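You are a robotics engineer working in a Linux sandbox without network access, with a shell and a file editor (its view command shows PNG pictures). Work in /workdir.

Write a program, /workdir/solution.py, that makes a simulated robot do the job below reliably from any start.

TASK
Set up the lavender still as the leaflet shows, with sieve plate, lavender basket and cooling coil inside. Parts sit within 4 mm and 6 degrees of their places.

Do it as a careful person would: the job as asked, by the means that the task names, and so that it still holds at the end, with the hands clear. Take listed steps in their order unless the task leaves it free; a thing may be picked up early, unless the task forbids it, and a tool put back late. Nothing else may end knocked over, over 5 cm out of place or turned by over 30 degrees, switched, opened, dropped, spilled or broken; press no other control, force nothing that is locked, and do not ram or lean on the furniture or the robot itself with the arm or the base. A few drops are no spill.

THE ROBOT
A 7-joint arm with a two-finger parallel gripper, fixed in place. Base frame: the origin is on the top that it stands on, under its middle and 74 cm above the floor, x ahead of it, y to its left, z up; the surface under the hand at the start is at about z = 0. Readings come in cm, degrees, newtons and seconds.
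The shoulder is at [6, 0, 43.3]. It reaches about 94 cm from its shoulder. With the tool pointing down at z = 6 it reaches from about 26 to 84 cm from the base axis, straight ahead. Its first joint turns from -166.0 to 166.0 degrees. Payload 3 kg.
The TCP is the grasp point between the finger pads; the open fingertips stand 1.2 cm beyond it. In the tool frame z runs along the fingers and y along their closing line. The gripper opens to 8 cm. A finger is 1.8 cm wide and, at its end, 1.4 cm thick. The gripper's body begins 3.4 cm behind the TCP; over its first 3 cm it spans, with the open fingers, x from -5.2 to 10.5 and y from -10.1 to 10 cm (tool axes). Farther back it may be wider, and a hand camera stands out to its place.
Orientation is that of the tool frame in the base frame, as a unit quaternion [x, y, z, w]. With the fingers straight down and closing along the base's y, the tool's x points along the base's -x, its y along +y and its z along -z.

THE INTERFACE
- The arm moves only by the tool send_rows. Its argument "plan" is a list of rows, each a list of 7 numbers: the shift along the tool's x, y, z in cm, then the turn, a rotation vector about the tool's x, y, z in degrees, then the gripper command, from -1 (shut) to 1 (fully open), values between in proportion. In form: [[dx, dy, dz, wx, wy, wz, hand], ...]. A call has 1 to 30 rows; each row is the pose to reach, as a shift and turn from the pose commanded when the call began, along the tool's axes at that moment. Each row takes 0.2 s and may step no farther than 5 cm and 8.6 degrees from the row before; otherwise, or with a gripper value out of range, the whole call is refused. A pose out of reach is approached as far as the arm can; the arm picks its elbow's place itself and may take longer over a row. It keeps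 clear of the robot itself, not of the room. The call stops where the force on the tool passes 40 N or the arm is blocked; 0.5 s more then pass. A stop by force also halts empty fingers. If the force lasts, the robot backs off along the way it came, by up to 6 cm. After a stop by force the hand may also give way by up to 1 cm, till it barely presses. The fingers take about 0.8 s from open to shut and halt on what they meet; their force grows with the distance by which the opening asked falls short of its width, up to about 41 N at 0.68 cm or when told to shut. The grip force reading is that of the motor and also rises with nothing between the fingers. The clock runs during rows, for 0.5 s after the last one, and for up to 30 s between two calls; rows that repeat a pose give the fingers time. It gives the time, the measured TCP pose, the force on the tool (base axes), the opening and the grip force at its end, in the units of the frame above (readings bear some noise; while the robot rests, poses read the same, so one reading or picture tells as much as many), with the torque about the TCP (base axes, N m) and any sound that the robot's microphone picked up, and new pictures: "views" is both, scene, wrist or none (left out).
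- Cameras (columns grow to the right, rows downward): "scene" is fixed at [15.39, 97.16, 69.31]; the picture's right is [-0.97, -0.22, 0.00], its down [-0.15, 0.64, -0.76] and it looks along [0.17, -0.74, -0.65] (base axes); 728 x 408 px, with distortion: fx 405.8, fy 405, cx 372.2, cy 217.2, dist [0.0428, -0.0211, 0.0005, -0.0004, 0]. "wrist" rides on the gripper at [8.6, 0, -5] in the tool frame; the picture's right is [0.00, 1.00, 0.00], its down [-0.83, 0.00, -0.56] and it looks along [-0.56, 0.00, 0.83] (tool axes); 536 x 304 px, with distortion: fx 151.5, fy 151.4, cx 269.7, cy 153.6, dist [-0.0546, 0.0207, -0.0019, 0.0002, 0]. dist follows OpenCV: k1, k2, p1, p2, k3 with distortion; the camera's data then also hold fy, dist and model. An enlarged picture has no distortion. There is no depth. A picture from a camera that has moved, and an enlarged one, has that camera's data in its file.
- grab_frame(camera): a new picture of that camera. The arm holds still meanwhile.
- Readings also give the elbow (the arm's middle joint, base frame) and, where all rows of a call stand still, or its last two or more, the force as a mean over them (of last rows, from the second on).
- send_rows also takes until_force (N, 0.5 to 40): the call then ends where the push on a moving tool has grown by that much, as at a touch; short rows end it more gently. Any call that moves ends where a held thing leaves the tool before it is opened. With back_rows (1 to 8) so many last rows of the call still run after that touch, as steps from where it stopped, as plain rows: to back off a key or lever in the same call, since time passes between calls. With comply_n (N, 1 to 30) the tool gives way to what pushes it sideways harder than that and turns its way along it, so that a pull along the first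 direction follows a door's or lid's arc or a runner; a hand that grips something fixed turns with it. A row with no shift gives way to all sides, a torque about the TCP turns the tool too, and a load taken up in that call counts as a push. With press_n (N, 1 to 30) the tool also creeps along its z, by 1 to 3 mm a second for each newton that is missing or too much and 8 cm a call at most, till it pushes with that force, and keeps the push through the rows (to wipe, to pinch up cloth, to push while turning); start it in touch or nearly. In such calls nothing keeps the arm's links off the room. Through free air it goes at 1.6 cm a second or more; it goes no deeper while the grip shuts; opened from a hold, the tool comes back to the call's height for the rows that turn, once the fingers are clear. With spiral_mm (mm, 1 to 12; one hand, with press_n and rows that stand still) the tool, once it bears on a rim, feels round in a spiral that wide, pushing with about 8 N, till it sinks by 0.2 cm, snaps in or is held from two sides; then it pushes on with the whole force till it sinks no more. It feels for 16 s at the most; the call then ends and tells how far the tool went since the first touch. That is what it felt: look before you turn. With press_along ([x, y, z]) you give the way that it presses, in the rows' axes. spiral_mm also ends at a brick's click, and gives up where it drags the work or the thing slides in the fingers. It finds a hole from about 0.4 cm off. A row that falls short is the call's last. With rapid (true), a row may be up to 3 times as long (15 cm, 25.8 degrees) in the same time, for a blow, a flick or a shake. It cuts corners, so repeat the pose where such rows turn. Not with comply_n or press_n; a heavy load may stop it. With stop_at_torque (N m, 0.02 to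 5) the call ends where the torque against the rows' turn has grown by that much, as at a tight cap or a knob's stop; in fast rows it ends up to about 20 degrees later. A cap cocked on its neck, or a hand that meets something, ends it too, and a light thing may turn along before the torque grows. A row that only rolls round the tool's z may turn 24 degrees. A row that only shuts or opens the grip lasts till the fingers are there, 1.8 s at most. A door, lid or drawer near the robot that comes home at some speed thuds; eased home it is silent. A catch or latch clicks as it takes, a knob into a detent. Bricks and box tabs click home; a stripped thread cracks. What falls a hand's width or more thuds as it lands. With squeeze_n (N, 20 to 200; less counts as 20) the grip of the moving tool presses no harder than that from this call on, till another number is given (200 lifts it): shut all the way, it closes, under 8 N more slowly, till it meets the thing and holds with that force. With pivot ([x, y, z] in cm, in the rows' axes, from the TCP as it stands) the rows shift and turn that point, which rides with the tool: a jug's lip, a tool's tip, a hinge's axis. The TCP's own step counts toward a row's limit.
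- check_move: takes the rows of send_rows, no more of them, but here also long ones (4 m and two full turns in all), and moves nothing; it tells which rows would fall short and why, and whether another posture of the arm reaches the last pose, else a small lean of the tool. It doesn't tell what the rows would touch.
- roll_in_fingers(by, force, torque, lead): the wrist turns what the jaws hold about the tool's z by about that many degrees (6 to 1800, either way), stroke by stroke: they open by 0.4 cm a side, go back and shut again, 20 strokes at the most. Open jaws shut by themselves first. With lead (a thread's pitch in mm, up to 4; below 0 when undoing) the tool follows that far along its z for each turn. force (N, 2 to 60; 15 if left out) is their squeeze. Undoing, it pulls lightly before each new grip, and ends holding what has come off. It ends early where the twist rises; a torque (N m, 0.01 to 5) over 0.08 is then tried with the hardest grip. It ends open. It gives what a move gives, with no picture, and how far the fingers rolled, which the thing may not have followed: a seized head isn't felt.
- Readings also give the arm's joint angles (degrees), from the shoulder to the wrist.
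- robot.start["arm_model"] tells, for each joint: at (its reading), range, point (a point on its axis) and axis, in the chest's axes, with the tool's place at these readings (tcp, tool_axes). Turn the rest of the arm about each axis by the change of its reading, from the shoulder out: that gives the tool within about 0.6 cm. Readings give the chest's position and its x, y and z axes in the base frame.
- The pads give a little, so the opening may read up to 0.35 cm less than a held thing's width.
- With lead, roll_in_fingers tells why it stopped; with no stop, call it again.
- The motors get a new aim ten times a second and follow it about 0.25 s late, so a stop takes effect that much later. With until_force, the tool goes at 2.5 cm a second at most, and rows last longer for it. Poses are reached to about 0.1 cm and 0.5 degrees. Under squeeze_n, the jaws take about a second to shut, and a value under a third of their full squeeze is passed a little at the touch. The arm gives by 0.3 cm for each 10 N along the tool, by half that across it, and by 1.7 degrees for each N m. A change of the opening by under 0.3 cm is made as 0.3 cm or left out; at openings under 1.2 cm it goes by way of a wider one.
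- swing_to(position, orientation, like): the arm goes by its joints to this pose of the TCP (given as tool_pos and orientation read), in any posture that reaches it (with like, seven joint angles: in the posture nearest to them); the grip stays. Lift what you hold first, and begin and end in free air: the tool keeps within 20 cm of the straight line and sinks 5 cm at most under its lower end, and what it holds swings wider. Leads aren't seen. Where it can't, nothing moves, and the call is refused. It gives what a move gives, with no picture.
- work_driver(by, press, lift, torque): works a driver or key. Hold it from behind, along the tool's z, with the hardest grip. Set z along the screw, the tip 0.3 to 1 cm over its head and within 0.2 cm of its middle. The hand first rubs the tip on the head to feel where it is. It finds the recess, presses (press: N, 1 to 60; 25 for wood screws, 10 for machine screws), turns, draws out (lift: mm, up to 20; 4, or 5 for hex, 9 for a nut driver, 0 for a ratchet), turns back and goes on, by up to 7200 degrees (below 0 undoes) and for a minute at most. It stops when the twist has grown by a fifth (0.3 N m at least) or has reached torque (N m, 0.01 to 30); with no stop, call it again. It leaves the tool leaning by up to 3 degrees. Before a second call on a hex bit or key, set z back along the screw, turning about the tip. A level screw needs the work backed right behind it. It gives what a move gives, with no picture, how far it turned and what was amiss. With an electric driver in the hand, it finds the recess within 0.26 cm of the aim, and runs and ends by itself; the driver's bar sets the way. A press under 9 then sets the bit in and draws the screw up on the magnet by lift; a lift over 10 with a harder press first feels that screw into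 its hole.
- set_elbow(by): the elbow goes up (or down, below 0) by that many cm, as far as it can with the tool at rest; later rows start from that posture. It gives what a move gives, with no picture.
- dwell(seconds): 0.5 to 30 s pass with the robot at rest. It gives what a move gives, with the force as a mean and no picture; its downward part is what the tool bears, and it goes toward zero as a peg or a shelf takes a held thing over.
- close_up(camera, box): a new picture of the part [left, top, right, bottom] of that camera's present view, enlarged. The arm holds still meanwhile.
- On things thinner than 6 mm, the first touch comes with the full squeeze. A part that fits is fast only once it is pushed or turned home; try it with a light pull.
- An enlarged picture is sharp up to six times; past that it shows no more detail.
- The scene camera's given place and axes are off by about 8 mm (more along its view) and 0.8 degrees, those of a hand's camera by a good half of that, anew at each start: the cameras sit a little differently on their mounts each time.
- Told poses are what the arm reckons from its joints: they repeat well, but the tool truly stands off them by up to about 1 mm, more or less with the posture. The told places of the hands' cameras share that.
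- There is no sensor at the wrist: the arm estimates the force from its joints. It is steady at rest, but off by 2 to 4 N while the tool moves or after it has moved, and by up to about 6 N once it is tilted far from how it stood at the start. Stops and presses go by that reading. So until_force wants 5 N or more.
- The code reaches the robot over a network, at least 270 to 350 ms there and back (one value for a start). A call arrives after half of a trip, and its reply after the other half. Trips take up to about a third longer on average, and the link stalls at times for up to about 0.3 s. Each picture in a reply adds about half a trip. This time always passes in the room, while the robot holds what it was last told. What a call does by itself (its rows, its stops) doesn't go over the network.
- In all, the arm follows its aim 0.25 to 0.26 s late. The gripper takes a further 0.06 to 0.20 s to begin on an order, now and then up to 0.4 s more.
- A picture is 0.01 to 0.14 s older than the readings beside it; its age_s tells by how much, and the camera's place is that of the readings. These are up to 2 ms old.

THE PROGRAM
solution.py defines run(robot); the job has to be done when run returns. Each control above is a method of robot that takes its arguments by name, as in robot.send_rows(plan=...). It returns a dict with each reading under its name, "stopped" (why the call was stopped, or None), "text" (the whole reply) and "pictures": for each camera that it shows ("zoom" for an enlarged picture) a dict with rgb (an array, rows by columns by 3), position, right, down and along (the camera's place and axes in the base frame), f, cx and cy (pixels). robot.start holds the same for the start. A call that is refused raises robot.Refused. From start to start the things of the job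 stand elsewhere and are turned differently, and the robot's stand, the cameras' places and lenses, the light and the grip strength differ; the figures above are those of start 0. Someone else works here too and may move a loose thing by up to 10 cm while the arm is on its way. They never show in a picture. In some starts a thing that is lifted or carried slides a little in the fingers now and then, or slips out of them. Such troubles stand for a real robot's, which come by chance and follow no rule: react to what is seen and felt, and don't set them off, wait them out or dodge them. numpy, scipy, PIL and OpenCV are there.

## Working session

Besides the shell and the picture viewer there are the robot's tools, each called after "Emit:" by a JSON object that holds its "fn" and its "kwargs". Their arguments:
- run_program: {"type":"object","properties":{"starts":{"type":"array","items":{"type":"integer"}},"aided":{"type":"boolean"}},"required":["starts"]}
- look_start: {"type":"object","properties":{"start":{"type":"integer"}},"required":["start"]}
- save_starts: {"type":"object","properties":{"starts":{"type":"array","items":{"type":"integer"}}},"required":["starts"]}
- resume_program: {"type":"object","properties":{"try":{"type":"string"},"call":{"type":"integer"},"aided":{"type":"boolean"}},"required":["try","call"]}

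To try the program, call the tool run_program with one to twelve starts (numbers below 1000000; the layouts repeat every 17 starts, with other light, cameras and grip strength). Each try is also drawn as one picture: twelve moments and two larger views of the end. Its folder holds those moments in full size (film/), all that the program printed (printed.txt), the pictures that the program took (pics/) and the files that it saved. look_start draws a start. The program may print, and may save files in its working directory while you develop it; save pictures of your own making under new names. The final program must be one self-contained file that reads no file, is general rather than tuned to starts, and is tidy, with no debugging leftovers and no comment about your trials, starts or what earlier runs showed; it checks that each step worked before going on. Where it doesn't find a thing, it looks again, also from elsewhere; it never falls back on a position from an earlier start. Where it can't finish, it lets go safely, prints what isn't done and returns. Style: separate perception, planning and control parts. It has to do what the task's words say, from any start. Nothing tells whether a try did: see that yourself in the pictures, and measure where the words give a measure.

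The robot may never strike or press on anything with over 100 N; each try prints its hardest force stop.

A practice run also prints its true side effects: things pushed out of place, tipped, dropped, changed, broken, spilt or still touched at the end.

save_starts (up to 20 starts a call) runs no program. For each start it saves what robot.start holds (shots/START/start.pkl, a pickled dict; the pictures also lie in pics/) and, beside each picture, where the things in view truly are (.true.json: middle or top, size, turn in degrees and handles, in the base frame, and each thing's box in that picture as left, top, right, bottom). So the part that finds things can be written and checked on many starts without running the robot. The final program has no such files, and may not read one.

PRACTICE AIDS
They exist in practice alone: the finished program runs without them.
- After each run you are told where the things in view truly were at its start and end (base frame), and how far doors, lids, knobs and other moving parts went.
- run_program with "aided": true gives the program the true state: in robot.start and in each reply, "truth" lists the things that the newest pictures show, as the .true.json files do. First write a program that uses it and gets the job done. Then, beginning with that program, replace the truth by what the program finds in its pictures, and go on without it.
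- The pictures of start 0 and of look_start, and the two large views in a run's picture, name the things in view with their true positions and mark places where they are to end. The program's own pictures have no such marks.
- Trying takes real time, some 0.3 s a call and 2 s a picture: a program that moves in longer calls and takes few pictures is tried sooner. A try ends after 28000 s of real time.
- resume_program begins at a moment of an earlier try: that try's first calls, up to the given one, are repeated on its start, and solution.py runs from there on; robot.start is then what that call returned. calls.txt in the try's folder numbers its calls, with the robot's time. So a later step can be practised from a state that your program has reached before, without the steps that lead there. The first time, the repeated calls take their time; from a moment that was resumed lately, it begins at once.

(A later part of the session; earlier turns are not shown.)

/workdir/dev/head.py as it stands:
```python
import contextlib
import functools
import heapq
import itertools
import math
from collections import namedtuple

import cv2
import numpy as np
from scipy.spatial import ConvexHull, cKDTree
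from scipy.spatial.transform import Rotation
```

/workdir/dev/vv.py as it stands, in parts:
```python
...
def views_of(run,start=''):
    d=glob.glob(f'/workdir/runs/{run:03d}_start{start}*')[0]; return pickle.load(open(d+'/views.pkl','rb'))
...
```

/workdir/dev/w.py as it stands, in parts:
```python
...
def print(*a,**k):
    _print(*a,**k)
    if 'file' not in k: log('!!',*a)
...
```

```bash
cd /workdir && cat src/g_scene.py src/j_scout.py src/i_arm.py
```

```text
# ======================================================================
# Perception: what stands where on the table
# ======================================================================

class Optics:
    """What is learnt about the hand camera: the colour balance, and how it truly sits on its mount."""

    def __init__(self):
        self.gain, self.mount = np.ones(3), np.eye(4)

    def balance(self, views):
        """Take the commonest colour near the robot, the table's, for a neutral grey."""
        ground = np.array([level(a) * r for a in range(-70, 71, 2) for r in range(22, 56, 2)])
        colours = []
        for view in views:
            pixels = view.pixels(ground)
            column, row = pixels[view.within(pixels)].astype(int).T
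            colours.append(view.rgb[row, column].astype(float))
        colours = np.concatenate(colours)
        self.gain = TABLE_GREY / np.median(colours[np.ptp(colours, axis=1) < 0.25 * colours.max(axis=1)], axis=0)

    def calibrate(self, views, stand, screens):
        """Fit the mount and the stand's pose together."""
        sights = [(view, screens_before(view, stand.middle, STAND.body.reach, screens))
                  for view in views if view.shows(stand.middle, 12)]

        def sightings(values):
            mount, pose = self.mount @ nudged(np.eye(4), values[6:]), nudged(stand.pose, values[:6])
            return [(view, view.told @ mount, STAND.body, pose, hiding) for view, hiding in sights]

        values, outlines = fit_edges(sightings, [*RESTING, *[0.5] * 3, *[0.4] * 3], (16, 10, 6, 4, 3, 2))
        self.mount, stand.pose = self.mount @ nudged(np.eye(4), values[6:]), nudged(stand.pose, values[:6])
        return support_of(outlines)


class Scene:
    """The stand, the parts and the other things, as last seen."""

    def __init__(self, optics):
        self.optics, self.stand, self.others = optics, Thing(STAND), []
        self.parts = [Thing(kind) for kind in PARTS]
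        self.table = None  # the sides of a piece of the floor plan that is known to be table
        self.named = {thing.name: thing for thing in [self.stand, *self.parts]}

    def things(self, *without):
        return [t for t in [self.stand, *self.parts, *self.others] if t.pose is not None and t not in without]

    def search(self, views, *without):
        return Search(views, self.things(*without))

    def hunt(self, views, *without):
        """A search for things whose place is not known, which is harder to convince."""
        return Search(views, self.things(*without), all_round_support)

    def missing(self):
        return [thing for thing in [self.stand, *self.parts] if thing.pose is None]

    def unseated(self):
        return [part for part in self.parts if not part.seated]

    def bears(self, thing):
        """Whether a seated part stands on the thing."""
        return any(part.seated and thing in self.supports(part) for part in self.parts)

    def has(self, kind):
        return any(thing.kind is kind for thing in self.others)

    def loose_near(self, part, radius):
        """The other things round a part that somebody might have moved."""
        return [thing for thing in self.things(part) if not thing.seated and thing.kind not in (LEAFLET, WALL)
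                and np.linalg.norm((thing.middle - part.middle)[:2]) < radius]

    def riders(self, thing):
        """The parts that stand on a board."""
        return [part for part in self.things(thing) if part.kind.on and ground_under(part.middle, [thing])]

    def move(self, thing, pose):
        for part in self.riders(thing):
            part.pose = pose @ inverse(thing.pose) @ part.pose
        thing.pose = pose

    def holes_for(self, kind):
        return [t.pose @ kind.stowed for t in self.others if t.kind is PARTS_BOARD and kind.stowed is not None]

    def supports(self, part):
        """The things that a seated part stands on."""
        return [self.named[name] for name in (part.kind.on, *(["cooling coil"] if part.name == "swan neck" else []))]

    def seat_of(self, part):
        """Where the part belongs, going by the things that it stands on."""
        first, *second = self.supports(part)
        seat = first.pose @ part.kind.seat
        if second:
            high, low = apply(first.pose, SOCKETS[0]), apply(second[0].pose, SOCKETS[1])
            seat = frame([*(high + low)[:2] / 2, seat[2, 3]]) @ turn(z=heading(low - high)) @ shift(-NECK_SPAN / 2)
        return seat

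    def depth_of(self, part):
        """How far the part has to rise to come out of the seat or the hole that it is in."""
        places = [(hole, HOLE_DEPTH) for hole in self.holes_for(part.kind)] + [(self.seat_of(part), part.kind.depth)]
        return max([depth for pose, depth in places if np.linalg.norm(part.middle - apply(pose, part.kind.body.middle))
                    < 1.5 + depth / 2] + [0.0])

    def refit(self, views, thing):
        """Take the thing's pose from the views if they bear it out; gives their rating."""
        search = self.search(views, thing)
        find = search.either_end(search.again(thing.kind, thing.pose, slack_at_rest(thing.pose)))
        if find.score > PLAUSIBLE:
            thing.pose = find.pose
        return find.score

    def touch_up(self, views, thing):
        """Correct the pose of a thing that has not moved; tells whether the views show it."""
        find = self.search(views, thing).fitted(thing.kind, thing.pose, SEATED)
        if find.score > FAINT:
            thing.pose = find.pose
        return find.score > FAINT

    def refresh(self, views, things):
        """Check those of the things that are well in view, and follow any that has left its place."""
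        for thing in things:
            search = self.search(views, thing)
            if search.share_in_view(thing.kind, thing.pose) > 0.6:
                find = search.again(thing.kind, thing.pose, slack_at_rest(thing.pose))
                if find.score < FAINT:
                    self.follow(views, thing)
                elif find.score > CONVINCING and not thing.kind.alike(thing.pose, find.pose, 0.3, 3):
                    self.move(thing, find.pose)

    def follow(self, views, thing):
        """Look for a thing round the place where it was; tells whether it is found."""
        for guess in self.guesses(views, thing, thing.middle, 14.0)[:1]:
            if guess.score > telling(thing.kind):
                self.move(thing, guess.pose)
                return True
        return False

    def guesses(self, views, thing, centre, radius):
        """Where the thing may be at rest within `radius` of a point, the likeliest first."""
        kind = thing.kind
        search = self.hunt(views, thing, *self.riders(thing))
        finds = [find for height in ((0, BOARD_TOP) if kind.on else (0,))
                 for find in search.candidates(kind, (0, *kind.rests), (*centre[:2], height), radius, 5)]
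        return ranked(finds + [search.again(kind, hole, RESTING) for hole in self.holes_for(kind)])

    def sits(self, views, part):
        """Whether the views show the part in its seat; if so, it counts as seated."""
        search, kind = self.search(views, part), part.kind
        seat = kind.spun(self.seat_of(part), part.pose)
        find = simplest_of([search.fitted(kind, seat, RESTING), search.again(kind, seat, LOOSE)], 0.75)
        off = middle_of(find) - apply(seat, kind.body.middle)
        part.seated = find.score > PLAUSIBLE - 0.05 and abs(off[2]) < 0.3 and kind.alike(seat, find.pose, 0.5, 4)
        if part.seated:
            part.pose = frame([*find.pose[:2, 3], seat[2, 3]]) @ turn(z=heading(find.pose[:3, 0]))
        return part.seated

    def examine(self, views, part):
        """Find a part, however it lies, in close views of its place; tells whether it is there."""
        search, kind = self.hunt(views, part), part.kind
        if self.depth_of(part) == kind.depth and self.sits(views, part):
            return True
        rest = best_of([search.again(kind, part.pose, slack_at_rest(part.pose)), *self.guesses(views, part, part.middle, 5)])
        rest = best_of([rest, *self.guesses(views, part, middle_of(rest), 5)])
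        finds = [rest, search.again(kind, rest.pose, LOOSE), search.again(kind, part.pose, LOOSE)]
        if best_of(finds).score < telling(kind) + FAINT:
            points = [part.middle, middle_of(rest)][:2 if rest.score > 0.1 else 1]
            finds += [search.tumbled(kind, point + UP) for point in points]
        find = search.either_end(simplest_of(finds, 0.8))
        if find.score < telling(kind) or search.intrudes(find):
            return False
        part.pose = find.pose
        return True

    def survey(self, views):
        """Find whatever is still missing in views from above."""
        if self.stand.pose is None:
            self.stand.pose = next((f.pose for f in self.search(views).candidates(STAND, (0,), radius=70, count=2)
                                    if f.score > 0.2), None)
            if self.stand.pose is None:
                return
            self.optics.calibrate(views, self.stand, self.search(views, self.stand).screens)
        self.find_parts_board(views)
        self.find_leaflet(views)
        self.find_small_things(views)
        self.mark_table()

    def mark_table(self):
        """The table reaches at least from the robot's foot to every thing of the job."""
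        spots = [thing.middle for thing in self.things() if thing.kind not in (WALL, PLANT, PHIAL)] + [np.zeros(3)]
        self.table = ConvexHull([(spot + 3 * level(a))[:2] for spot in spots for a in range(0, 360, 45)]).equations

    def find_parts_board(self, views):
        """The swan neck stands in this board, and tells it from other boards."""
        neck, search = self.named["swan neck"], self.search(views)
        if neck.pose is None:
            pairs = [(board, search.fitted(neck.kind, board.pose @ neck.kind.stowed, RESTING / 2))
                     for find in search.candidates(PARTS_BOARD, (0,)) for half_turn in (0, 180)
                     for board in [search.fitted(PARTS_BOARD, nudged(find.pose, (0, 0, 0, 0, 0, half_turn),
                                                                     PARTS_BOARD.body.middle), RESTING)]]
            for board, found in sorted(pairs, key=lambda pair: -pair[0].score - pair[1].score)[:1]:
                if min(board.score, found.score) > PLAUSIBLE:
                    neck.pose = found.pose
                    self.others.append(Thing(PARTS_BOARD, board.pose))

    def find_leaflet(self, views):
        if not self.has(LEAFLET):
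            for find in self.search(views).facing_robot(LEAFLET, 100)[:1]:
                if find.score > CONVINCING:
                    self.others += [Thing(LEAFLET, find.pose), Thing(WALL, find.pose)]

    def find_small_things(self, views):
        """Give each piece of the table to the kind that matches it best; parts may also lie on their sides."""
        kinds = [part.kind for part in self.missing() if part.name != "swan neck"]
        search = self.search(views)
        finds = [find for kind in kinds for find in search.candidates(kind, (0,))]
        finds += [search.fitted(kind, pose, RESTING / 2) for kind in kinds for pose in self.holes_for(kind)]
        finds += [find for kind in (PLANT, PHIAL) for find in search.candidates(kind, (0,), radius=112, count=5)]
        sure = assigned(finds, CONVINCING)
        search = Search(views, self.things() + sure)
        for kind in kinds:
            if not any(find.kind is kind for find in sure):
                finds += search.candidates(kind, kind.rests)
        for find in assigned(finds, PLAUSIBLE):
            if find.kind.on:
                self.named[find.kind.name].pose = find.pose
            else:
                self.others.append(Thing(find.kind, find.pose))


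def assigned(finds, least):
    """The best finds that leave each other room, one for each part."""
    taken = []
    for find in ranked(finds):
        if find.score > least and not any(find.kind.on and other.kind is find.kind or overlap(find, other) for other in taken):
            taken.append(find)
    return taken
# ======================================================================
# Control: getting about, and finding things
# ======================================================================

def corners_of(*things):
    return np.concatenate([apply(thing.pose, thing.kind.body.corners) for thing in things])


class Scout:
    """Takes the hand through free air, and keeps the scene up to date."""

    SURVEY_HEIGHT, SURVEY_RADIUS = 42.0, 45.0
    SWEEP = ((-18, (0.25, 0.55)), (18, (0.35,)))  # the hand's tilt and the tiles' heights, stop by stop

    def __init__(self, robot):
        self.arm, self.scene = Arm(robot), Scene(Optics())
        self.eyes = Eyes(robot, self.arm, self.scene.optics)
        self.failed = []  # tool poses that turned out to be blocked

    def planner(self, *without):
        return Planner(self.arm.kinematics, self.scene.things(*without), self.scene.table, self.arm.joints, self.failed)

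    def travel(self, joints, part=None, load=None):
        """Swing to a posture, with the part that is held and its points."""
        space = Space(self.arm.kinematics, self.scene.things(part))
        path = Router(space, self.arm.joints, self.arm.opening, load).path(joints)
        if path is None:
            raise Blocked("there is no free way for the arm")
        for posture in path:
            self.arm.swing(posture)

    def sweep(self, offset=0.0):
        """Views of the whole table from above."""
        arm, views = self.arm, []
        if arm.tool[2, 3] < self.SURVEY_HEIGHT and self.scene.stand.pose is None:
            arm.slide(moved(arm.tool, UP * (self.SURVEY_HEIGHT - arm.tool[2, 3])), 10, None)
        bearings = np.arange(-105, 96, 20)[::-1 if arm.tool[1, 3] > 0 else 1] + offset
        for bearing, (tilt, heights) in zip(bearings, itertools.cycle(self.SWEEP)):
            spot = arm.kinematics.shoulder * (1, 1, 0) + level(bearing) * self.SURVEY_RADIUS + UP * self.SURVEY_HEIGHT
            with contextlib.suppress(Blocked):
                self.travel(arm.kinematics.best(tool_down(spot, bearing, tilt), arm.kinematics.strain))
                arm.open(FULL_OPENING)
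                views += [self.eyes.tile((0.5, height), 2) for height in heights]
        return views

    def survey(self):
        """Find everything, sweeping the table anew if need be; then learn how the camera sits."""
        views = []
        for offset in (0, 10, -10):
            views += self.sweep(offset)
            self.scene.optics.balance(views)
            self.scene.survey(views)
            if not self.scene.missing() and self.scene.has(LEAFLET):
                break
        if self.scene.stand.pose is None:
            raise Trouble("the stand is not to be seen")
        stand, search = self.scene.stand, self.scene.search(views, self.scene.stand)
        self.scene.optics.calibrate(views + self.views_round([stand], (30, 20, 30, 20)), stand, search.screens)
        for thing in self.scene.things(stand):
            if thing.kind is not WALL:
                self.scene.refit(views, thing)

    def views_round(self, things, distances, margin=1.0):
        """Views of some things from as many sides as there are distances, as far as the hand can get there."""
        views, middle = [], np.mean([thing.middle for thing in things], axis=0)
        for k, distance in enumerate(distances):
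            yaw = heading(middle) + (k + 0.5) * 360 / len(distances) - 180
            planner = self.planner()
            lookouts = (planner.lookout(middle, distance + back, yaw + np.arange(-spread, spread + 1, 15))
                        for back, spread in ((0, 30), (0, 60), (8, 60), (18, 60)))
            joints = next((joints for joints in lookouts if joints is not None), None)
            if joints is not None:
                with contextlib.suppress(Blocked):
                    self.travel(joints)
                    self.arm.open(FULL_OPENING)
                    views.append(self.eyes.on(corners_of(*things), margin))
        return views

    def find(self, part):
        """Look for a part where it should be, then round that place, then all over the table; tells if it is found."""
        scene = self.scene
        if part.pose is not None:
            if self.verify(part, part.pose):
                return True
            views = self.views_round([part], (38, 38, 38), 18.0)
            scene.refresh(views, scene.loose_near(part, 25.0))
            if self.confirm(part, scene.guesses(views, part, part.middle, 25.0)):
                return True
        for offset in (10, -10):
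            part.pose = None
            if self.confirm(part, scene.guesses(self.sweep(offset), part, np.zeros(3), 88.0)):
                return True
        return False

    def confirm(self, part, guesses):
        """Look at the likeliest guesses in turn, till the part is seen at one of them."""
        return any(self.verify(part, guess.pose) for guess in guesses[:4] if guess.score > 0.1)

    def verify(self, part, pose):
        """Look closely at a place; tells whether the part is seen there."""
        before, part.pose = part.pose, pose
        if self.scene.examine(self.views_round([part], (23, 23, 23), 5.0), part):
            return True
        part.pose = before
        return False

    def inspect(self):
        """Look the still over from the top down, and go after any part that has left its seat."""
        scene, seated = self.scene, [part for part in self.scene.parts if part.seated]
        views = self.views_round(seated, (34, 34, 34), 2.0) if seated else []
        for part in reversed(seated):
            in_view = scene.search(views, part).share_in_view(part.kind, part.pose) > 0.6
            if in_view and not scene.bears(part) and not scene.sits(views, part):
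                self.find(part)
# ======================================================================
# Control: the arm and the gripper
# ======================================================================

class Trouble(Exception):
    """A step did not go as planned."""


class Blocked(Trouble):
    """The hand cannot get where it was to go."""


class Lost(Trouble):
    """The part is not where it was thought to be."""


class Slipped(Lost):
    """The held part has left the fingers."""


class Arm:
    """Moves the robot and keeps its latest readings."""

    ROW_TIME, MOST_ROWS = 0.2, 30
    SHUT = 0.12  # at a smaller opening there is nothing between the fingers
    HOP = np.array([45, 40, 45, 45, 60, 45, 100])

    def __init__(self, robot):
        self.robot, self.kinematics = robot, Kinematics(robot.start)
        self.asked, self.held_width = FULL_OPENING, None
        self.read(robot.start)

    def read(self, reply):
        self.tool = frame(reply["tool_pos"], Rotation.from_quat(reply["orientation"]).as_matrix())
        self.joints, self.opening = np.array(reply["joint angles"], float), float(reply["gripper_width"])
        self.force = np.array(reply["force"], float)
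        if self.held_width is not None and (self.opening < self.held_width - min(0.6 * self.held_width, 1.2)
                                            or "left the tool" in str(reply["stopped"])):
            self.catch()
        return reply["stopped"]

    def catch(self):
        """After a slip, shut the fingers to learn whether they still hold some of the part."""
        self.held_width = None
        self.read(self.robot.send_rows(plan=self.rows_to(self.tool, 8), views="none"))
        if self.opening < self.SHUT:
            raise Slipped("it has left the fingers")
        self.held_width = self.opening
        raise Trouble("it has slid in the fingers")

    def rows_to(self, target, count):
        """Rows that lead straight from the measured pose to the target."""
        steps = [between(np.eye(4), inverse(self.tool) @ target, (k + 1) / count) for k in range(count)]
        return [[*map(float, T[:3, 3]), *map(float, vector_of(T[:3, :3])), self.asked / 4 - 1] for T in steps]

    def slide(self, target, speed=2.5, touch=12.0):
        """Move in a straight line, in cm a second, till the push grows by `touch`. Tells whether the way was free."""
        while True:
            distance, angle = gap(self.tool, target)
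            count = max(1, math.ceil(max(distance / speed, angle / (5 * speed)) / self.ROW_TIME))
            guard = {} if touch is None else {"until_force": touch}
            if self.read(self.robot.send_rows(plan=self.rows_to(target, count)[:self.MOST_ROWS], views="none", **guard)):
                return False
            left, askew = gap(self.tool, target)
            if count <= self.MOST_ROWS:
                return left < 0.6 and askew < 2.5
            if left + askew / 5 > distance + angle / 5 - speed:
                return False

    def can_slide(self, target):
        """Ask the robot whether it would get there in a straight line."""
        return "every row is in reach" in self.robot.check_move(plan=self.rows_to(target, 1))["text"]

    def feel_in(self, force):
        """Bear down on a rim and feel round for the way in."""
        self.read(self.robot.send_rows(plan=self.rows_to(self.tool, 5), press_n=force, spiral_mm=4,
                                       press_along=(-self.tool[2, :3]).tolist(), views="none"))

    def swing(self, joints, halvings=2):
        """Go straight in the joints, in hops that the robot takes as they are."""
        hops = math.ceil(np.max(np.abs(joints - self.joints) / self.HOP) - 1e-6)
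        for posture in np.linspace(self.joints, joints, max(hops, 1) + 1)[1:]:
            self.hop(posture, halvings)

    def hop(self, joints, halvings):
        tool = self.kinematics.tool(joints)
        try:
            reply = self.robot.swing_to(position=tool[:3, 3].tolist(), like=joints.tolist(),
                                        orientation=Rotation.from_matrix(tool[:3, :3]).as_quat().tolist())
        except self.robot.Refused as refusal:
            if not halvings:
                raise Blocked(f"a swing was refused: {refusal}") from None
            self.hop((self.joints + joints) / 2, halvings - 1)
            self.hop(joints, halvings - 1)
            return
        stopped = self.read(reply)
        if stopped:
            raise Blocked(f"a swing was stopped: {stopped}")

    def fingers(self, opening, **options):
        self.asked = float(opening)
        self.read(self.robot.send_rows(plan=self.rows_to(self.tool, 1), views="none", **options))

    def open(self, opening):
        self.held_width = None
        if abs(opening - self.asked) > 0.05:
            self.fingers(opening)

    def release(self, opening, width):
        """Let go of something of this width. Fingers that end at another opening may press on a rim from within: ease them."""
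        self.open(opening)
        if abs(self.opening - opening) > 0.15:
            self.fingers(max(min(opening, self.opening - 0.32), width + 0.25))

    def grip(self, width, squeeze):
        """Shut the fingers; tells whether they hold something of about this width."""
        self.fingers(0.0, squeeze_n=squeeze)
        if abs(self.opening - width) < 0.45:
            self.held_width = self.opening
        return self.held_width is not None


class Eyes:
    """Takes enlarged pictures with the hand camera."""

    SHARPNESS = 22.0  # pixels to a centimetre

    def __init__(self, robot, arm, optics):
        self.robot, self.arm, self.optics = robot, arm, optics
        picture = robot.start["pictures"]["wrist"]
        self.lens = inverse(arm.tool) @ View(picture, optics, arm.tool, arm.opening).told
        self.matrix = np.array([[picture["f"], 0, picture["cx"]], [0, picture["fy"], picture["cy"]], [0, 0, 1.0]])
        self.distortion, self.size = np.array(picture["dist"], float), np.array(picture["rgb"].shape[1::-1])

    def tile(self, middle=(0.5, 0.5), zoom=1.0):
        """The piece of the picture round `middle`, which is given in shares of its width and height."""
        corner = np.clip(np.subtract(middle, 0.5 / zoom), 0, 1 - 1 / zoom)
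        box = (np.array([corner, corner + 1 / zoom]) * self.size).round().astype(int).ravel().tolist()
        picture = self.robot.close_up(camera="wrist", box=box)["pictures"]["zoom"]
        return View(picture, self.optics, self.arm.tool, self.arm.opening)

    def on(self, points, margin=1.0):
        """A view that takes in the points with a margin."""
        seen = apply(inverse(self.arm.tool @ self.lens @ self.optics.mount), points)
        seen[:, 2] = np.maximum(seen[:, 2], np.maximum(np.abs(seen[:, 0]) / 2, np.abs(seen[:, 1]) / 1.2))
        pixels = cv2.projectPoints(seen, np.zeros(3), np.zeros(3), self.matrix, self.distortion)[0][:, 0]
        scale = self.matrix[0, 0] / np.linalg.norm(seen.mean(axis=0))
        low, high = pixels.min(axis=0) - margin * scale, pixels.max(axis=0) + margin * scale
        low, high = np.clip([low, high], 0, self.size)
        nearest = self.matrix[0, 0] / np.linalg.norm(seen, axis=1).min()
        zoom = min(self.SHARPNESS / max(scale, nearest / 1.25), *(self.size / np.maximum(high - low, 1)))
        return self.tile((low + high) / 2 / self.size, np.clip(zoom, 1, 6))
```

```bash
cd /workdir && sed -n 266,302p src/f_find.py; grep -n "funnel" -A14 runs/032_start143/log.txt | sed -n 14,100p | cut -c1-220
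```

```text
                reach, materials = find.kind.body.cast(apply(back, view.camera[:3, 3]), view.rays(pixels) @ back[:3, :3].T)
                column, row = pixels[np.isfinite(reach)].T
                likeness = view.likeness[:, row, column] / 255
                agreement.append(likeness[materials[np.isfinite(reach)], np.arange(len(row))] - likeness[TABLE])
        return np.concatenate(agreement)

    def tumbled(self, kind, point):
        """The best fit at any tilt, with the thing's middle within a few centimetres of a point."""
        views, offsets = self.best_views(point, kind.body.reach, 3), cube(3.0, 0.6, (1, 1, 1))
        poses = [turn(z=yaw) @ turn(x=tilt) @ turn(z=spin - yaw) for tilt in range(0, 181, 15)
                 for yaw in np.arange(0, 360, 15 / max(math.sin(math.radians(tilt)), 0.01))
                 for spin in range(0, 1 if kind.round else kind.period, 40)]
        poses = [moved(pose, point - apply(pose, kind.body.middle)) for pose in poses]
        finds = [self.fitted(kind, find.pose, LOOSE) for find in self.best_shifts(kind, poses, views, offsets, 0.6)[:6]]
        return best_of(finds)

    def best_shifts(self, kind, poses, views, offsets, step):
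        """The best match for each of the poses when it is shifted by the offsets, the best of them first."""
        scores = [self.scores(kind, pose, views, offsets, step) for pose in poses]
        return ranked([Find(row.max(), kind, moved(pose, offsets[row.argmax()])) for row, pose in zip(scores, poses)])

    def in_hand(self, kind, pose, tool, expected):
        """The fit of a held part that assumes the least movement in the fingers, if it rates nearly as the best."""
        finds = [self.fitted(kind, pose, slack, tool) for slack in (FIXED, SLID, SWUNG, HELD)]
        find = simplest_of(finds, 0.87)
        if best_of(finds).score < expected:
            find = simplest_of([find, self.swung(kind, pose, tool)], 0.75)
        return self.respun(find) if kind.period == 120 else find

    def respun(self, find):
        """A ring turned about its own axis till its lugs fit."""
        rough = best_of([self.fitted(find.kind, find.pose @ turn(z=a), FIXED) for a in sorted(range(-21, 22, 3), key=abs)])
        return self.fitted(find.kind, rough.pose, SPUN, rough.pose)

    def swung(self, kind, pose, tool):
        """The best fit of a held part that may have slid far between the fingers and swung about their closing line."""
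        poses = [tool @ turn(y=pitch) @ inverse(tool) @ pose for pitch in range(-104, 105, 8)]
25-  41  188s      lavender plant [ 26.77 -62.74   5.15] err[ -0.23   0.26 -10.75] tilt 0.0/0
26-  41  188s ===== spirit burner
--
156: 314  788s ===== funnel
157: 314  791s  plan funnel c2.8(0.6 1.3) grasp [0.   0.   3.04] w 4.0 tilts 15 15 open 6.0 5.2 depth 0.0 1.4 3s
158: 318  796s     refit funnel s0.67 err[ 0.09 -0.1   0.  ] tilt 0.0/0
159: 321  799s     refit funnel s0.40 err[ 0.03 -0.05  0.  ] tilt 0.0/0
160- 328  808s   held [17, 21, 21, 23, 19] shift [-1.85  0.09 -1.98] [  5.6 -24.   -2.4] err[ 2.12 -1.63 -1.47] tilt 24.7/1 toseat [ 13.59 -20.43  -2.9 ] 24.7 w3.96 F [ 0.7 -0.7 -0.8]
161: 328  808s  insert funnel c4.8 [ 22.78 -21.23   5.99] tilt 39 [ -65.    9.   16.  153.  -15.   58. -193.]
162- 332  815s     support blue flask 27 err[ 0.01 -0.11 -0.01] tilt 0.0/0
163- 332  815s   held [22, 22, 20, 23, 17] shift [-1.85  0.09 -1.98] [  5.6 -24.   -2.4] err[ 1.64 -0.83 -2.51] tilt 0.1/25 toseat [ 0.33 -1.32  6.6 ] 0.1 w3.96 F [ 0.4  0.  -0.3]
164- 337  822s     support blue flask 22 err[ 0.01 -0.1  -0.01] tilt 0.0/0
165- 337  822s   held [9, 10, 12, 12, 22] shift [-1.93  0.1  -2.1 ] [  5.5 -29.2  -2.6] err[ 1.8  -0.92 -2.37] tilt 5.2/25 toseat [ 0.44 -0.24  2.18] 5.2 w3.96 F [0.1 1.8 0.1]
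166- 340  825s     support blue flask 25 err[-0.03 -0.08 -0.01] tilt 0.0/0
167- 340  825s   held [10, 11, 11, 11, 25] shift [-1.93  0.1  -2.1 ] [  5.5 -29.2  -2.6] err[ 1.75 -0.95 -2.66] tilt 0.0/30 toseat [ 0.08 -0.06  2.05] 0.0 w3.96 F [-2.   0.5 -3. ]
168- 341  834s   stop send_rows stopped in row 21: touch;  [-2.1, -0.2, -0.2] [21.42, -20.62, 10.54]
169- 342  835s   held [1, 0, 1, 0] shift [-1.93  0.1  -2.1 ] [  5.5 -29.2  -2.6] err[ 1.76 -0.88 -2.62] tilt 0.2/30 toseat [-0.    0.09 -1.02] 0.2 w3.96 F [-2.1 -0.2 -0.2]
170- 346  845s   left stayed/came [8, 11] open 4.70
171- 347  846s   NOT SITS [15, 18, 18] err[ 4.56 -2.18  3.18] tilt 0.2/62 rel [-0.    0.09 -1.02]
172: 347  846s !! funnel: it is not clearly seen in its seat
173: 347  846s  FIND funnel
174- 357  856s   NOT SITS [1, 2, 4] err[ 4.56 -2.18  3.18] tilt 0.2/62 rel [-0.    0.09 -1.02]
175: 357  858s   EXAMINE funnel True 3 views best 58 [ 18.19 -18.98   3.62] err[ 0.09 -0.08  0.02] tilt 61.8/62 2s
176: 357  867s  plan funnel c19.3(7.4 9.9) grasp [0.   0.   3.01] w 4.0 tilts 15 12 open 5.0 5.2 depth 0.0 0.0 9s
177: 364  878s     refit funnel s0.64 err[ 0.09 -0.1   0.06] tilt 62.4/62
178: 367  881s     refit funnel s0.56 err[ 0.11 -0.1   0.05] tilt 62.5/62
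179- 373  900s   held [39, 60, 60, 61] shift [0.1  0.03 0.01] [ 0. -0. -0.] err[ 0.16 -0.07  0.07] tilt 62.6/63 toseat [-3.02  1.63  9.25] 62.6 w3.87 F [ 2.  -1.5  1.8]
180: 373  900s  PARK funnel c10.0 [33.46 18.09  0.61] tilt 12 [  0.  38.  17. 158.  -8. -12.  86.]
181- 375  903s REFUSED swing_to it found no way there; nothing [ -91.   11.   14.  146. -149.  -25.  -78.] [-60.  14.  17. 143. -96.  -7. -25.]
182- 378  907s REFUSED swing_to it found no way there; nothing [-63.  14.  21. 143. -94.  -7. -28.] [-29.  16.  20. 139. -43.  10.  27.]
183- 383  917s   held [28, 61, 60, 60] shift [ 0.22 -0.14  0.06] [ 0. -0. -0.] err[0.23 0.02 0.07] tilt 61.9/62  w3.87 F [0.3 0.7 2.4]
184- 388  922s   held [59, 61, 60, 61] shift [ 0.22 -0.14  0.06] [ 0. -0. -0.] err[ 0.23  0.05 -0.02] tilt 62.0/62  w3.87 F [-0.8  1.   1.8]
185- 389  924s   stop send_rows stopped in row 5: the held thing left the tool; the commande [0.1, -0.5, 4.6] [34.43, 15.86, 2.27]
186: 390  926s !! funnel: it has slid in the fingers
187- 392  929s   held [13, 19, 16, 16, 49] shift [ 2.76 -0.12  0.36] [ 0.  -1.3 -0. ] err[ 0.12  0.07 -0.01] tilt 63.2/63 toseat [11.84 36.99 -3.12] 63.2 w1.32 F [ 0.  -1.4  0.4]
188: 392  929s  PARK funnel c8.6 [37.71 22.72  0.61] tilt 11 [  7.  32.  20. 152.  -7.  -1.  92.]
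189- 394  932s   held [52, 53, 52, 51] shift [ 2.76 -0.12  0.36] [ 0.  -1.3 -0. ] err[0.12 0.04 0.09] tilt 61.9/62  w1.32 F [2.7 0.1 1.2]
190- 399  937s   held [44, 45, 48, 48] shift [ 2.76 -0.12  0.36] [ 0.  -1.3 -0. ] err[0.19 0.09 0.06] tilt 61.6/62  w1.30 F [0.7 0.6 0.9]
191- 400  939s   stop send_rows stopped in row 7: touch; t [1.6, -0.1, 2.0] [37.57, 22.79, 2.23]
192- 401  940s   held [48, 48, 48, 46] shift [ 2.76 -0.12  0.36] [ 0.  -1.3 -0. ] err[0.2  0.05 0.06] tilt 61.6/62 toseat [15.07 43.92 -5.39] 61.6 w1.30 F [ 1.6 -0.1  2. ]
193- 405  944s   left stayed/came [54, 20] open 2.62
194: 405  944s !! funnel: it had to be put down tilted, and may have settled otherwise
195: 405  944s  FIND funnel
196: 413  953s   EXAMINE funnel True 3 views best 58 [38.43 21.24  1.42] err[0.23 0.04 0.02] tilt 62.3/62 2s
197: 413  954s  plan funnel c5.2(2.1 2.2) grasp [0.   0.   3.04] w 4.0 tilts 47 15 open 6.0 5.2 depth 0.0 1.4 1s
198: 418  960s     refit funnel s0.64 err[0.18 0.09 0.06] tilt 62.5/62
199: 421  963s     refit funnel s0.63 err[0.16 0.07 0.08] tilt 62.4/62
200- 426  969s   held [32, 63, 63, 61] shift [ 0.04 -0.09  0.05] [-0.  0.  0.] err[ 0.2  -0.01  0.06] tilt 62.3/62 toseat [15.04 43.81 -2.87] 62.3 w3.96 F [ 2.4  2.8 -0.1]
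201: 426  969s  insert funnel c2.9 [ 22.67 -21.18   5.99] tilt 15 [ -50.   -1.   -2.  165.   -4.   31. -184.]
202- 430  982s     support blue flask 14 err[-0.03  0.02 -0.01] tilt 0.0/0
203- 430  982s   held [26, 44, 44, 44, 14] shift [ 0.1   0.07 -0.06] [-0. -0.  0.] err[ 0.08 -0.12 -0.02] tilt 0.1/0 toseat [ 1.6  -2.04  9.28] 0.1 w3.89 F [ 1.3  1.  -0.3]
204- 437  991s     support blue flask 13 err[-0.03  0.02 -0.01] tilt 0.0/0
205- 437  991s   held [24, 25, 25, 25, 13] shift [ 0.1   0.07 -0.06] [-0. -0.  0.] err[ 0.14 -0.12 -0.  ] tilt 0.2/0 toseat [-0.02 -0.04  2.1 ] 0.2 w3.89 F [1.  0.8 2. ]
206- 438 1000s   stop send_rows stopped in row 17: touch;  [1.8, -0.4, 3.9] [22.77, -21.38, 9.06]
207- 439 1001s   held [19, 16, 17, 17] shift [ 0.1   0.07 -0.06] [-0. -0.  0.] err[ 0.14 -0.05 -0.  ] tilt 0.4/0 toseat [ 0.05 -0.06  0.  ] 0.4 w3.89 F [ 1.8 -0.4  3.9]
208- 443 1009s   left stayed/came [54, 8] open 5.20
209- 444 1009s   sits [8, 62, 62] err[ 0.08 -0.05 -0.01] tilt 0.0/0 rel [0.01 0.03 0.  ]
210- 444 1009s ===== small ring
211- 444 1021s  plan small ring c14.0(1.1 4.9) grasp [ 0.81 -3.24  1.38] w 1.33 tilts 0 0 open 3.33 2.5300000000000002 depth 0.0 1.4 12s
212- 448 1027s     refit small ring s0.55 err[ 0.54  1.01 -0.  ] tilt 0.0/0 yaw4.3
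213- 451 1030s     refit small ring s0.66 err[ 0.52  1.   -0.  ] tilt 0.0/0 yaw0.6
214- 459 1035s   held [36, 52, 51, 63, 63] shift [ 0.08 -0.04 -0.07] [ 0.2 -0.  -1.8] err[ 0.62  1.01 -0.03] tilt 0.6/1 yaw-0.0 toseat [-15.39  -9.35  -7.52] 36.7 w1.43 F [ 0.8 -1.1 -0.7]
215- 459 1036s  insert small ring c4.6 [ 22.69 -21.16  11.99] tilt 0 [-94.  14.  50. 157. 142. -18. -67.]
```

```bash
cd /workdir && cat dev/sl.py; cat dev/vv.py; cat dev/common.py; cat dev/sum.sh; ls runs | tail -30
```

```text
import re,glob,sys,numpy as np
for f in sorted(g for r in sys.argv[1:] for g in glob.glob('/workdir/runs/%03d_start*/log.txt'%int(r))):
    last=None; out=[]
    for l in open(f):
        if ' plan ' in l: name=' '.join(l.split()[3:5]); last=np.zeros(6); g=re.search(r'grasp \[(.*?)\] w (\S{1,4})\S* tilts (\S+) (\S+)',l); g='z%s w%s t%s,%s'%(g[1].split()[2],g[2],g[3],g[4])
        m=re.search(r'held \[(.*?)\] shift \[(.*?)\] \[(.*?)\]',l)
        if m:
            v=np.array((m[2]+' '+m[3]).split(),float); d=v-last; last=v
            if np.linalg.norm(d[:3])>.33 or np.abs(d[3:]).max()>7 and 'ring' not in name and 'thermo' not in name: out.append('  %s %s (%s) %s %s'%(l.split()[0],name[:12],g,d[:3].round(1),d[3:].round()))
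        if 'left the fingers' in l: out.append('  %s %s (%s) OUT'%(l.split()[0],name[:12],g))
    print(f.split('/')[3]); print('\n'.join(out[:7]))
from worlds import *
KINDS['wall']=WALL
def views_of(run,start=''):
    d=glob.glob(f'/workdir/runs/{run:03d}_start{start}*')[0]; return pickle.load(open(d+'/views.pkl','rb'))
def view_of(e,o=None):
    if o is None: o=Optics(); o.mount,o.gain=e['mount'],e['gain']
    T=e['told']; pic=dict(rgb=cv2.imdecode(e['png'],1),right=T[:3,0],down=T[:3,1],along=T[:3,2],position=T[:3,3],f=e['f'],cx=e['centre'][0],cy=e['centre'][1])
    return View(pic,o,e['tool'],e['opening'])
def scene_of(snap,o=None):
    sc=Scene(o or Optics())
    for n,p,*seated in snap:
        if n in sc.named: sc.named[n].pose=p; sc.named[n].seated=bool(seated and seated[0])
        else: sc.others.append(Thing(KINDS[n],p))
    return sc
def draw(e,names,key='after',s=2):
    v=view_of(e); sc=scene_of(e[key]); outs=[]
    for t in sc.things():
        if any(n in t.name for n in names) and v.shows(t.middle,t.kind.body.reach):
            outs.append(Outline(v,v.camera,t.kind.body,t.pose,screens_before(v,t.middle,t.kind.body.reach,sc.search([v],t).screens)).match(2))
    return overlay(v,outs,s)
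if __name__=='__main__':
    run,start=(sys.argv[1].split(':')+[''])[:2]; V={e['n']:e for e in views_of(int(run),start)}
    ns=[int(x) for x in sys.argv[3:]]; names=sys.argv[2].split(',')
    mont([draw(V[n],names) for n in ns],2 if len(ns)>1 else 1,'/workdir/v/a.png',1 if len(ns)<2 else 0.62,ns)
import os,sys,pickle,time,json; sys.path.insert(0,'/workdir/dev')
exec(open('/workdir/dev/head.py').read())
for _f in sorted(f[:-3] for f in os.listdir('/workdir/src')): exec(open(f'/workdir/src/{_f}.py').read())
from lg import load,bgr,mont
np.set_printoptions(precision=2,suppress=True,linewidth=170)
def overlay(view,outs,s=2,crop=True):
    im=cv2.resize(view.rgb[:,:,::-1],None,fx=s,fy=s,interpolation=cv2.INTER_CUBIC)
    for o in outs:
        for p,k in zip(o.pixels,o.support()):
            x,y=((p+.5)*s-.5).round().astype(int); im[max(y-(s>1),0):y+1,max(x-(s>1),0):x+1]=(0,255,0) if k>.3 else (255,0,255)
    return im
class Opt:
    def __init__(s): s.mount=np.eye(4); s.gain=np.ones(3)
def mkview(e,o=None): return View(e['pic'],o or Opt(),frame(e['p'],e['R']),e['w'])
def truthof(L):
    T={}
    for e in L:
        for t in e['truth'] or []: T.setdefault(t['name'],t)
    return T
#!/bin/bash
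# sum.sh RUN [START] : the notable lines of a run's log
for d in /workdir/runs/$(printf %03d $1)_start$2*; do echo "## $(basename $d)"; grep -E '!!|FOLLOW|MOVED|EXAMINE|GUESSES|FEEL|NUDGE|NOPLAN|OPENING|NOT SITS|FIND|PARK|REFUSED|check|posture off|sound|heard|survey' $d/log.txt | cut -c1-170; tail -1 $d/log.txt | cut -c1-12; done
027_start42
028_start18
028_start20
028_start21
028_start22
028_start31
028_start43
028_start44
028_start51
029_start21
030_start102
030_start103
030_start104
030_start105
030_start106
030_start107
030_start108
030_start109
031_start119
031_start121
031_start123
031_start125
031_start128
031_start131
032_start136
032_start138
032_start139
032_start143
032_start145
032_start150
```

```bash
cd /workdir/dev && OMP_NUM_THREADS=1 python3 - <<'E'
from vv import *
V=views_of(32,'143')
for i,e in enumerate(V):
    if 319<=e['n']<=343: print(i,e['n'],round(e['f']),e.get('held'))
E
OMP_NUM_THREADS=1 python3 vv.py 32:143 funnel 321 327 328 332
```

```text
107 321 226 None
108 328 204 funnel
109 331 169 None
110 332 147 funnel
111 337 169 funnel
112 340 162 funnel
113 342 162 funnelTraceback (most recent call last):
  File "/workdir/dev/vv.py", line 24, in <module>
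    mont([draw(V[n],names) for n in ns],2 if len(ns)>1 else 1,'/workdir/v/a.png',1 if len(ns)<2 else 0.62,ns)
               ~^^^
KeyError: 327
```

View /workdir/v/a.png

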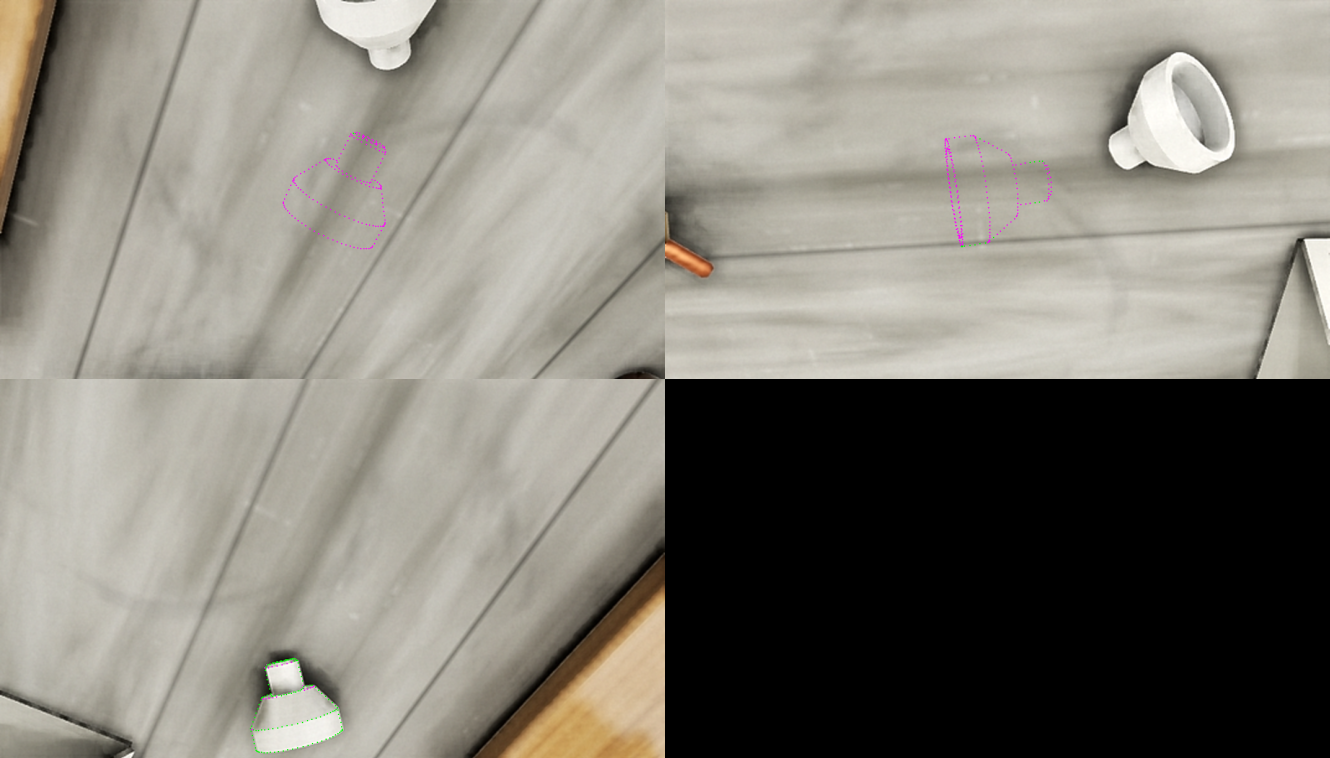

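```bash
cd /workdir/dev && OMP_NUM_THREADS=1 python3 vv.py 32:143 funnel 321 328 332 337
```

```text
(no output)
```

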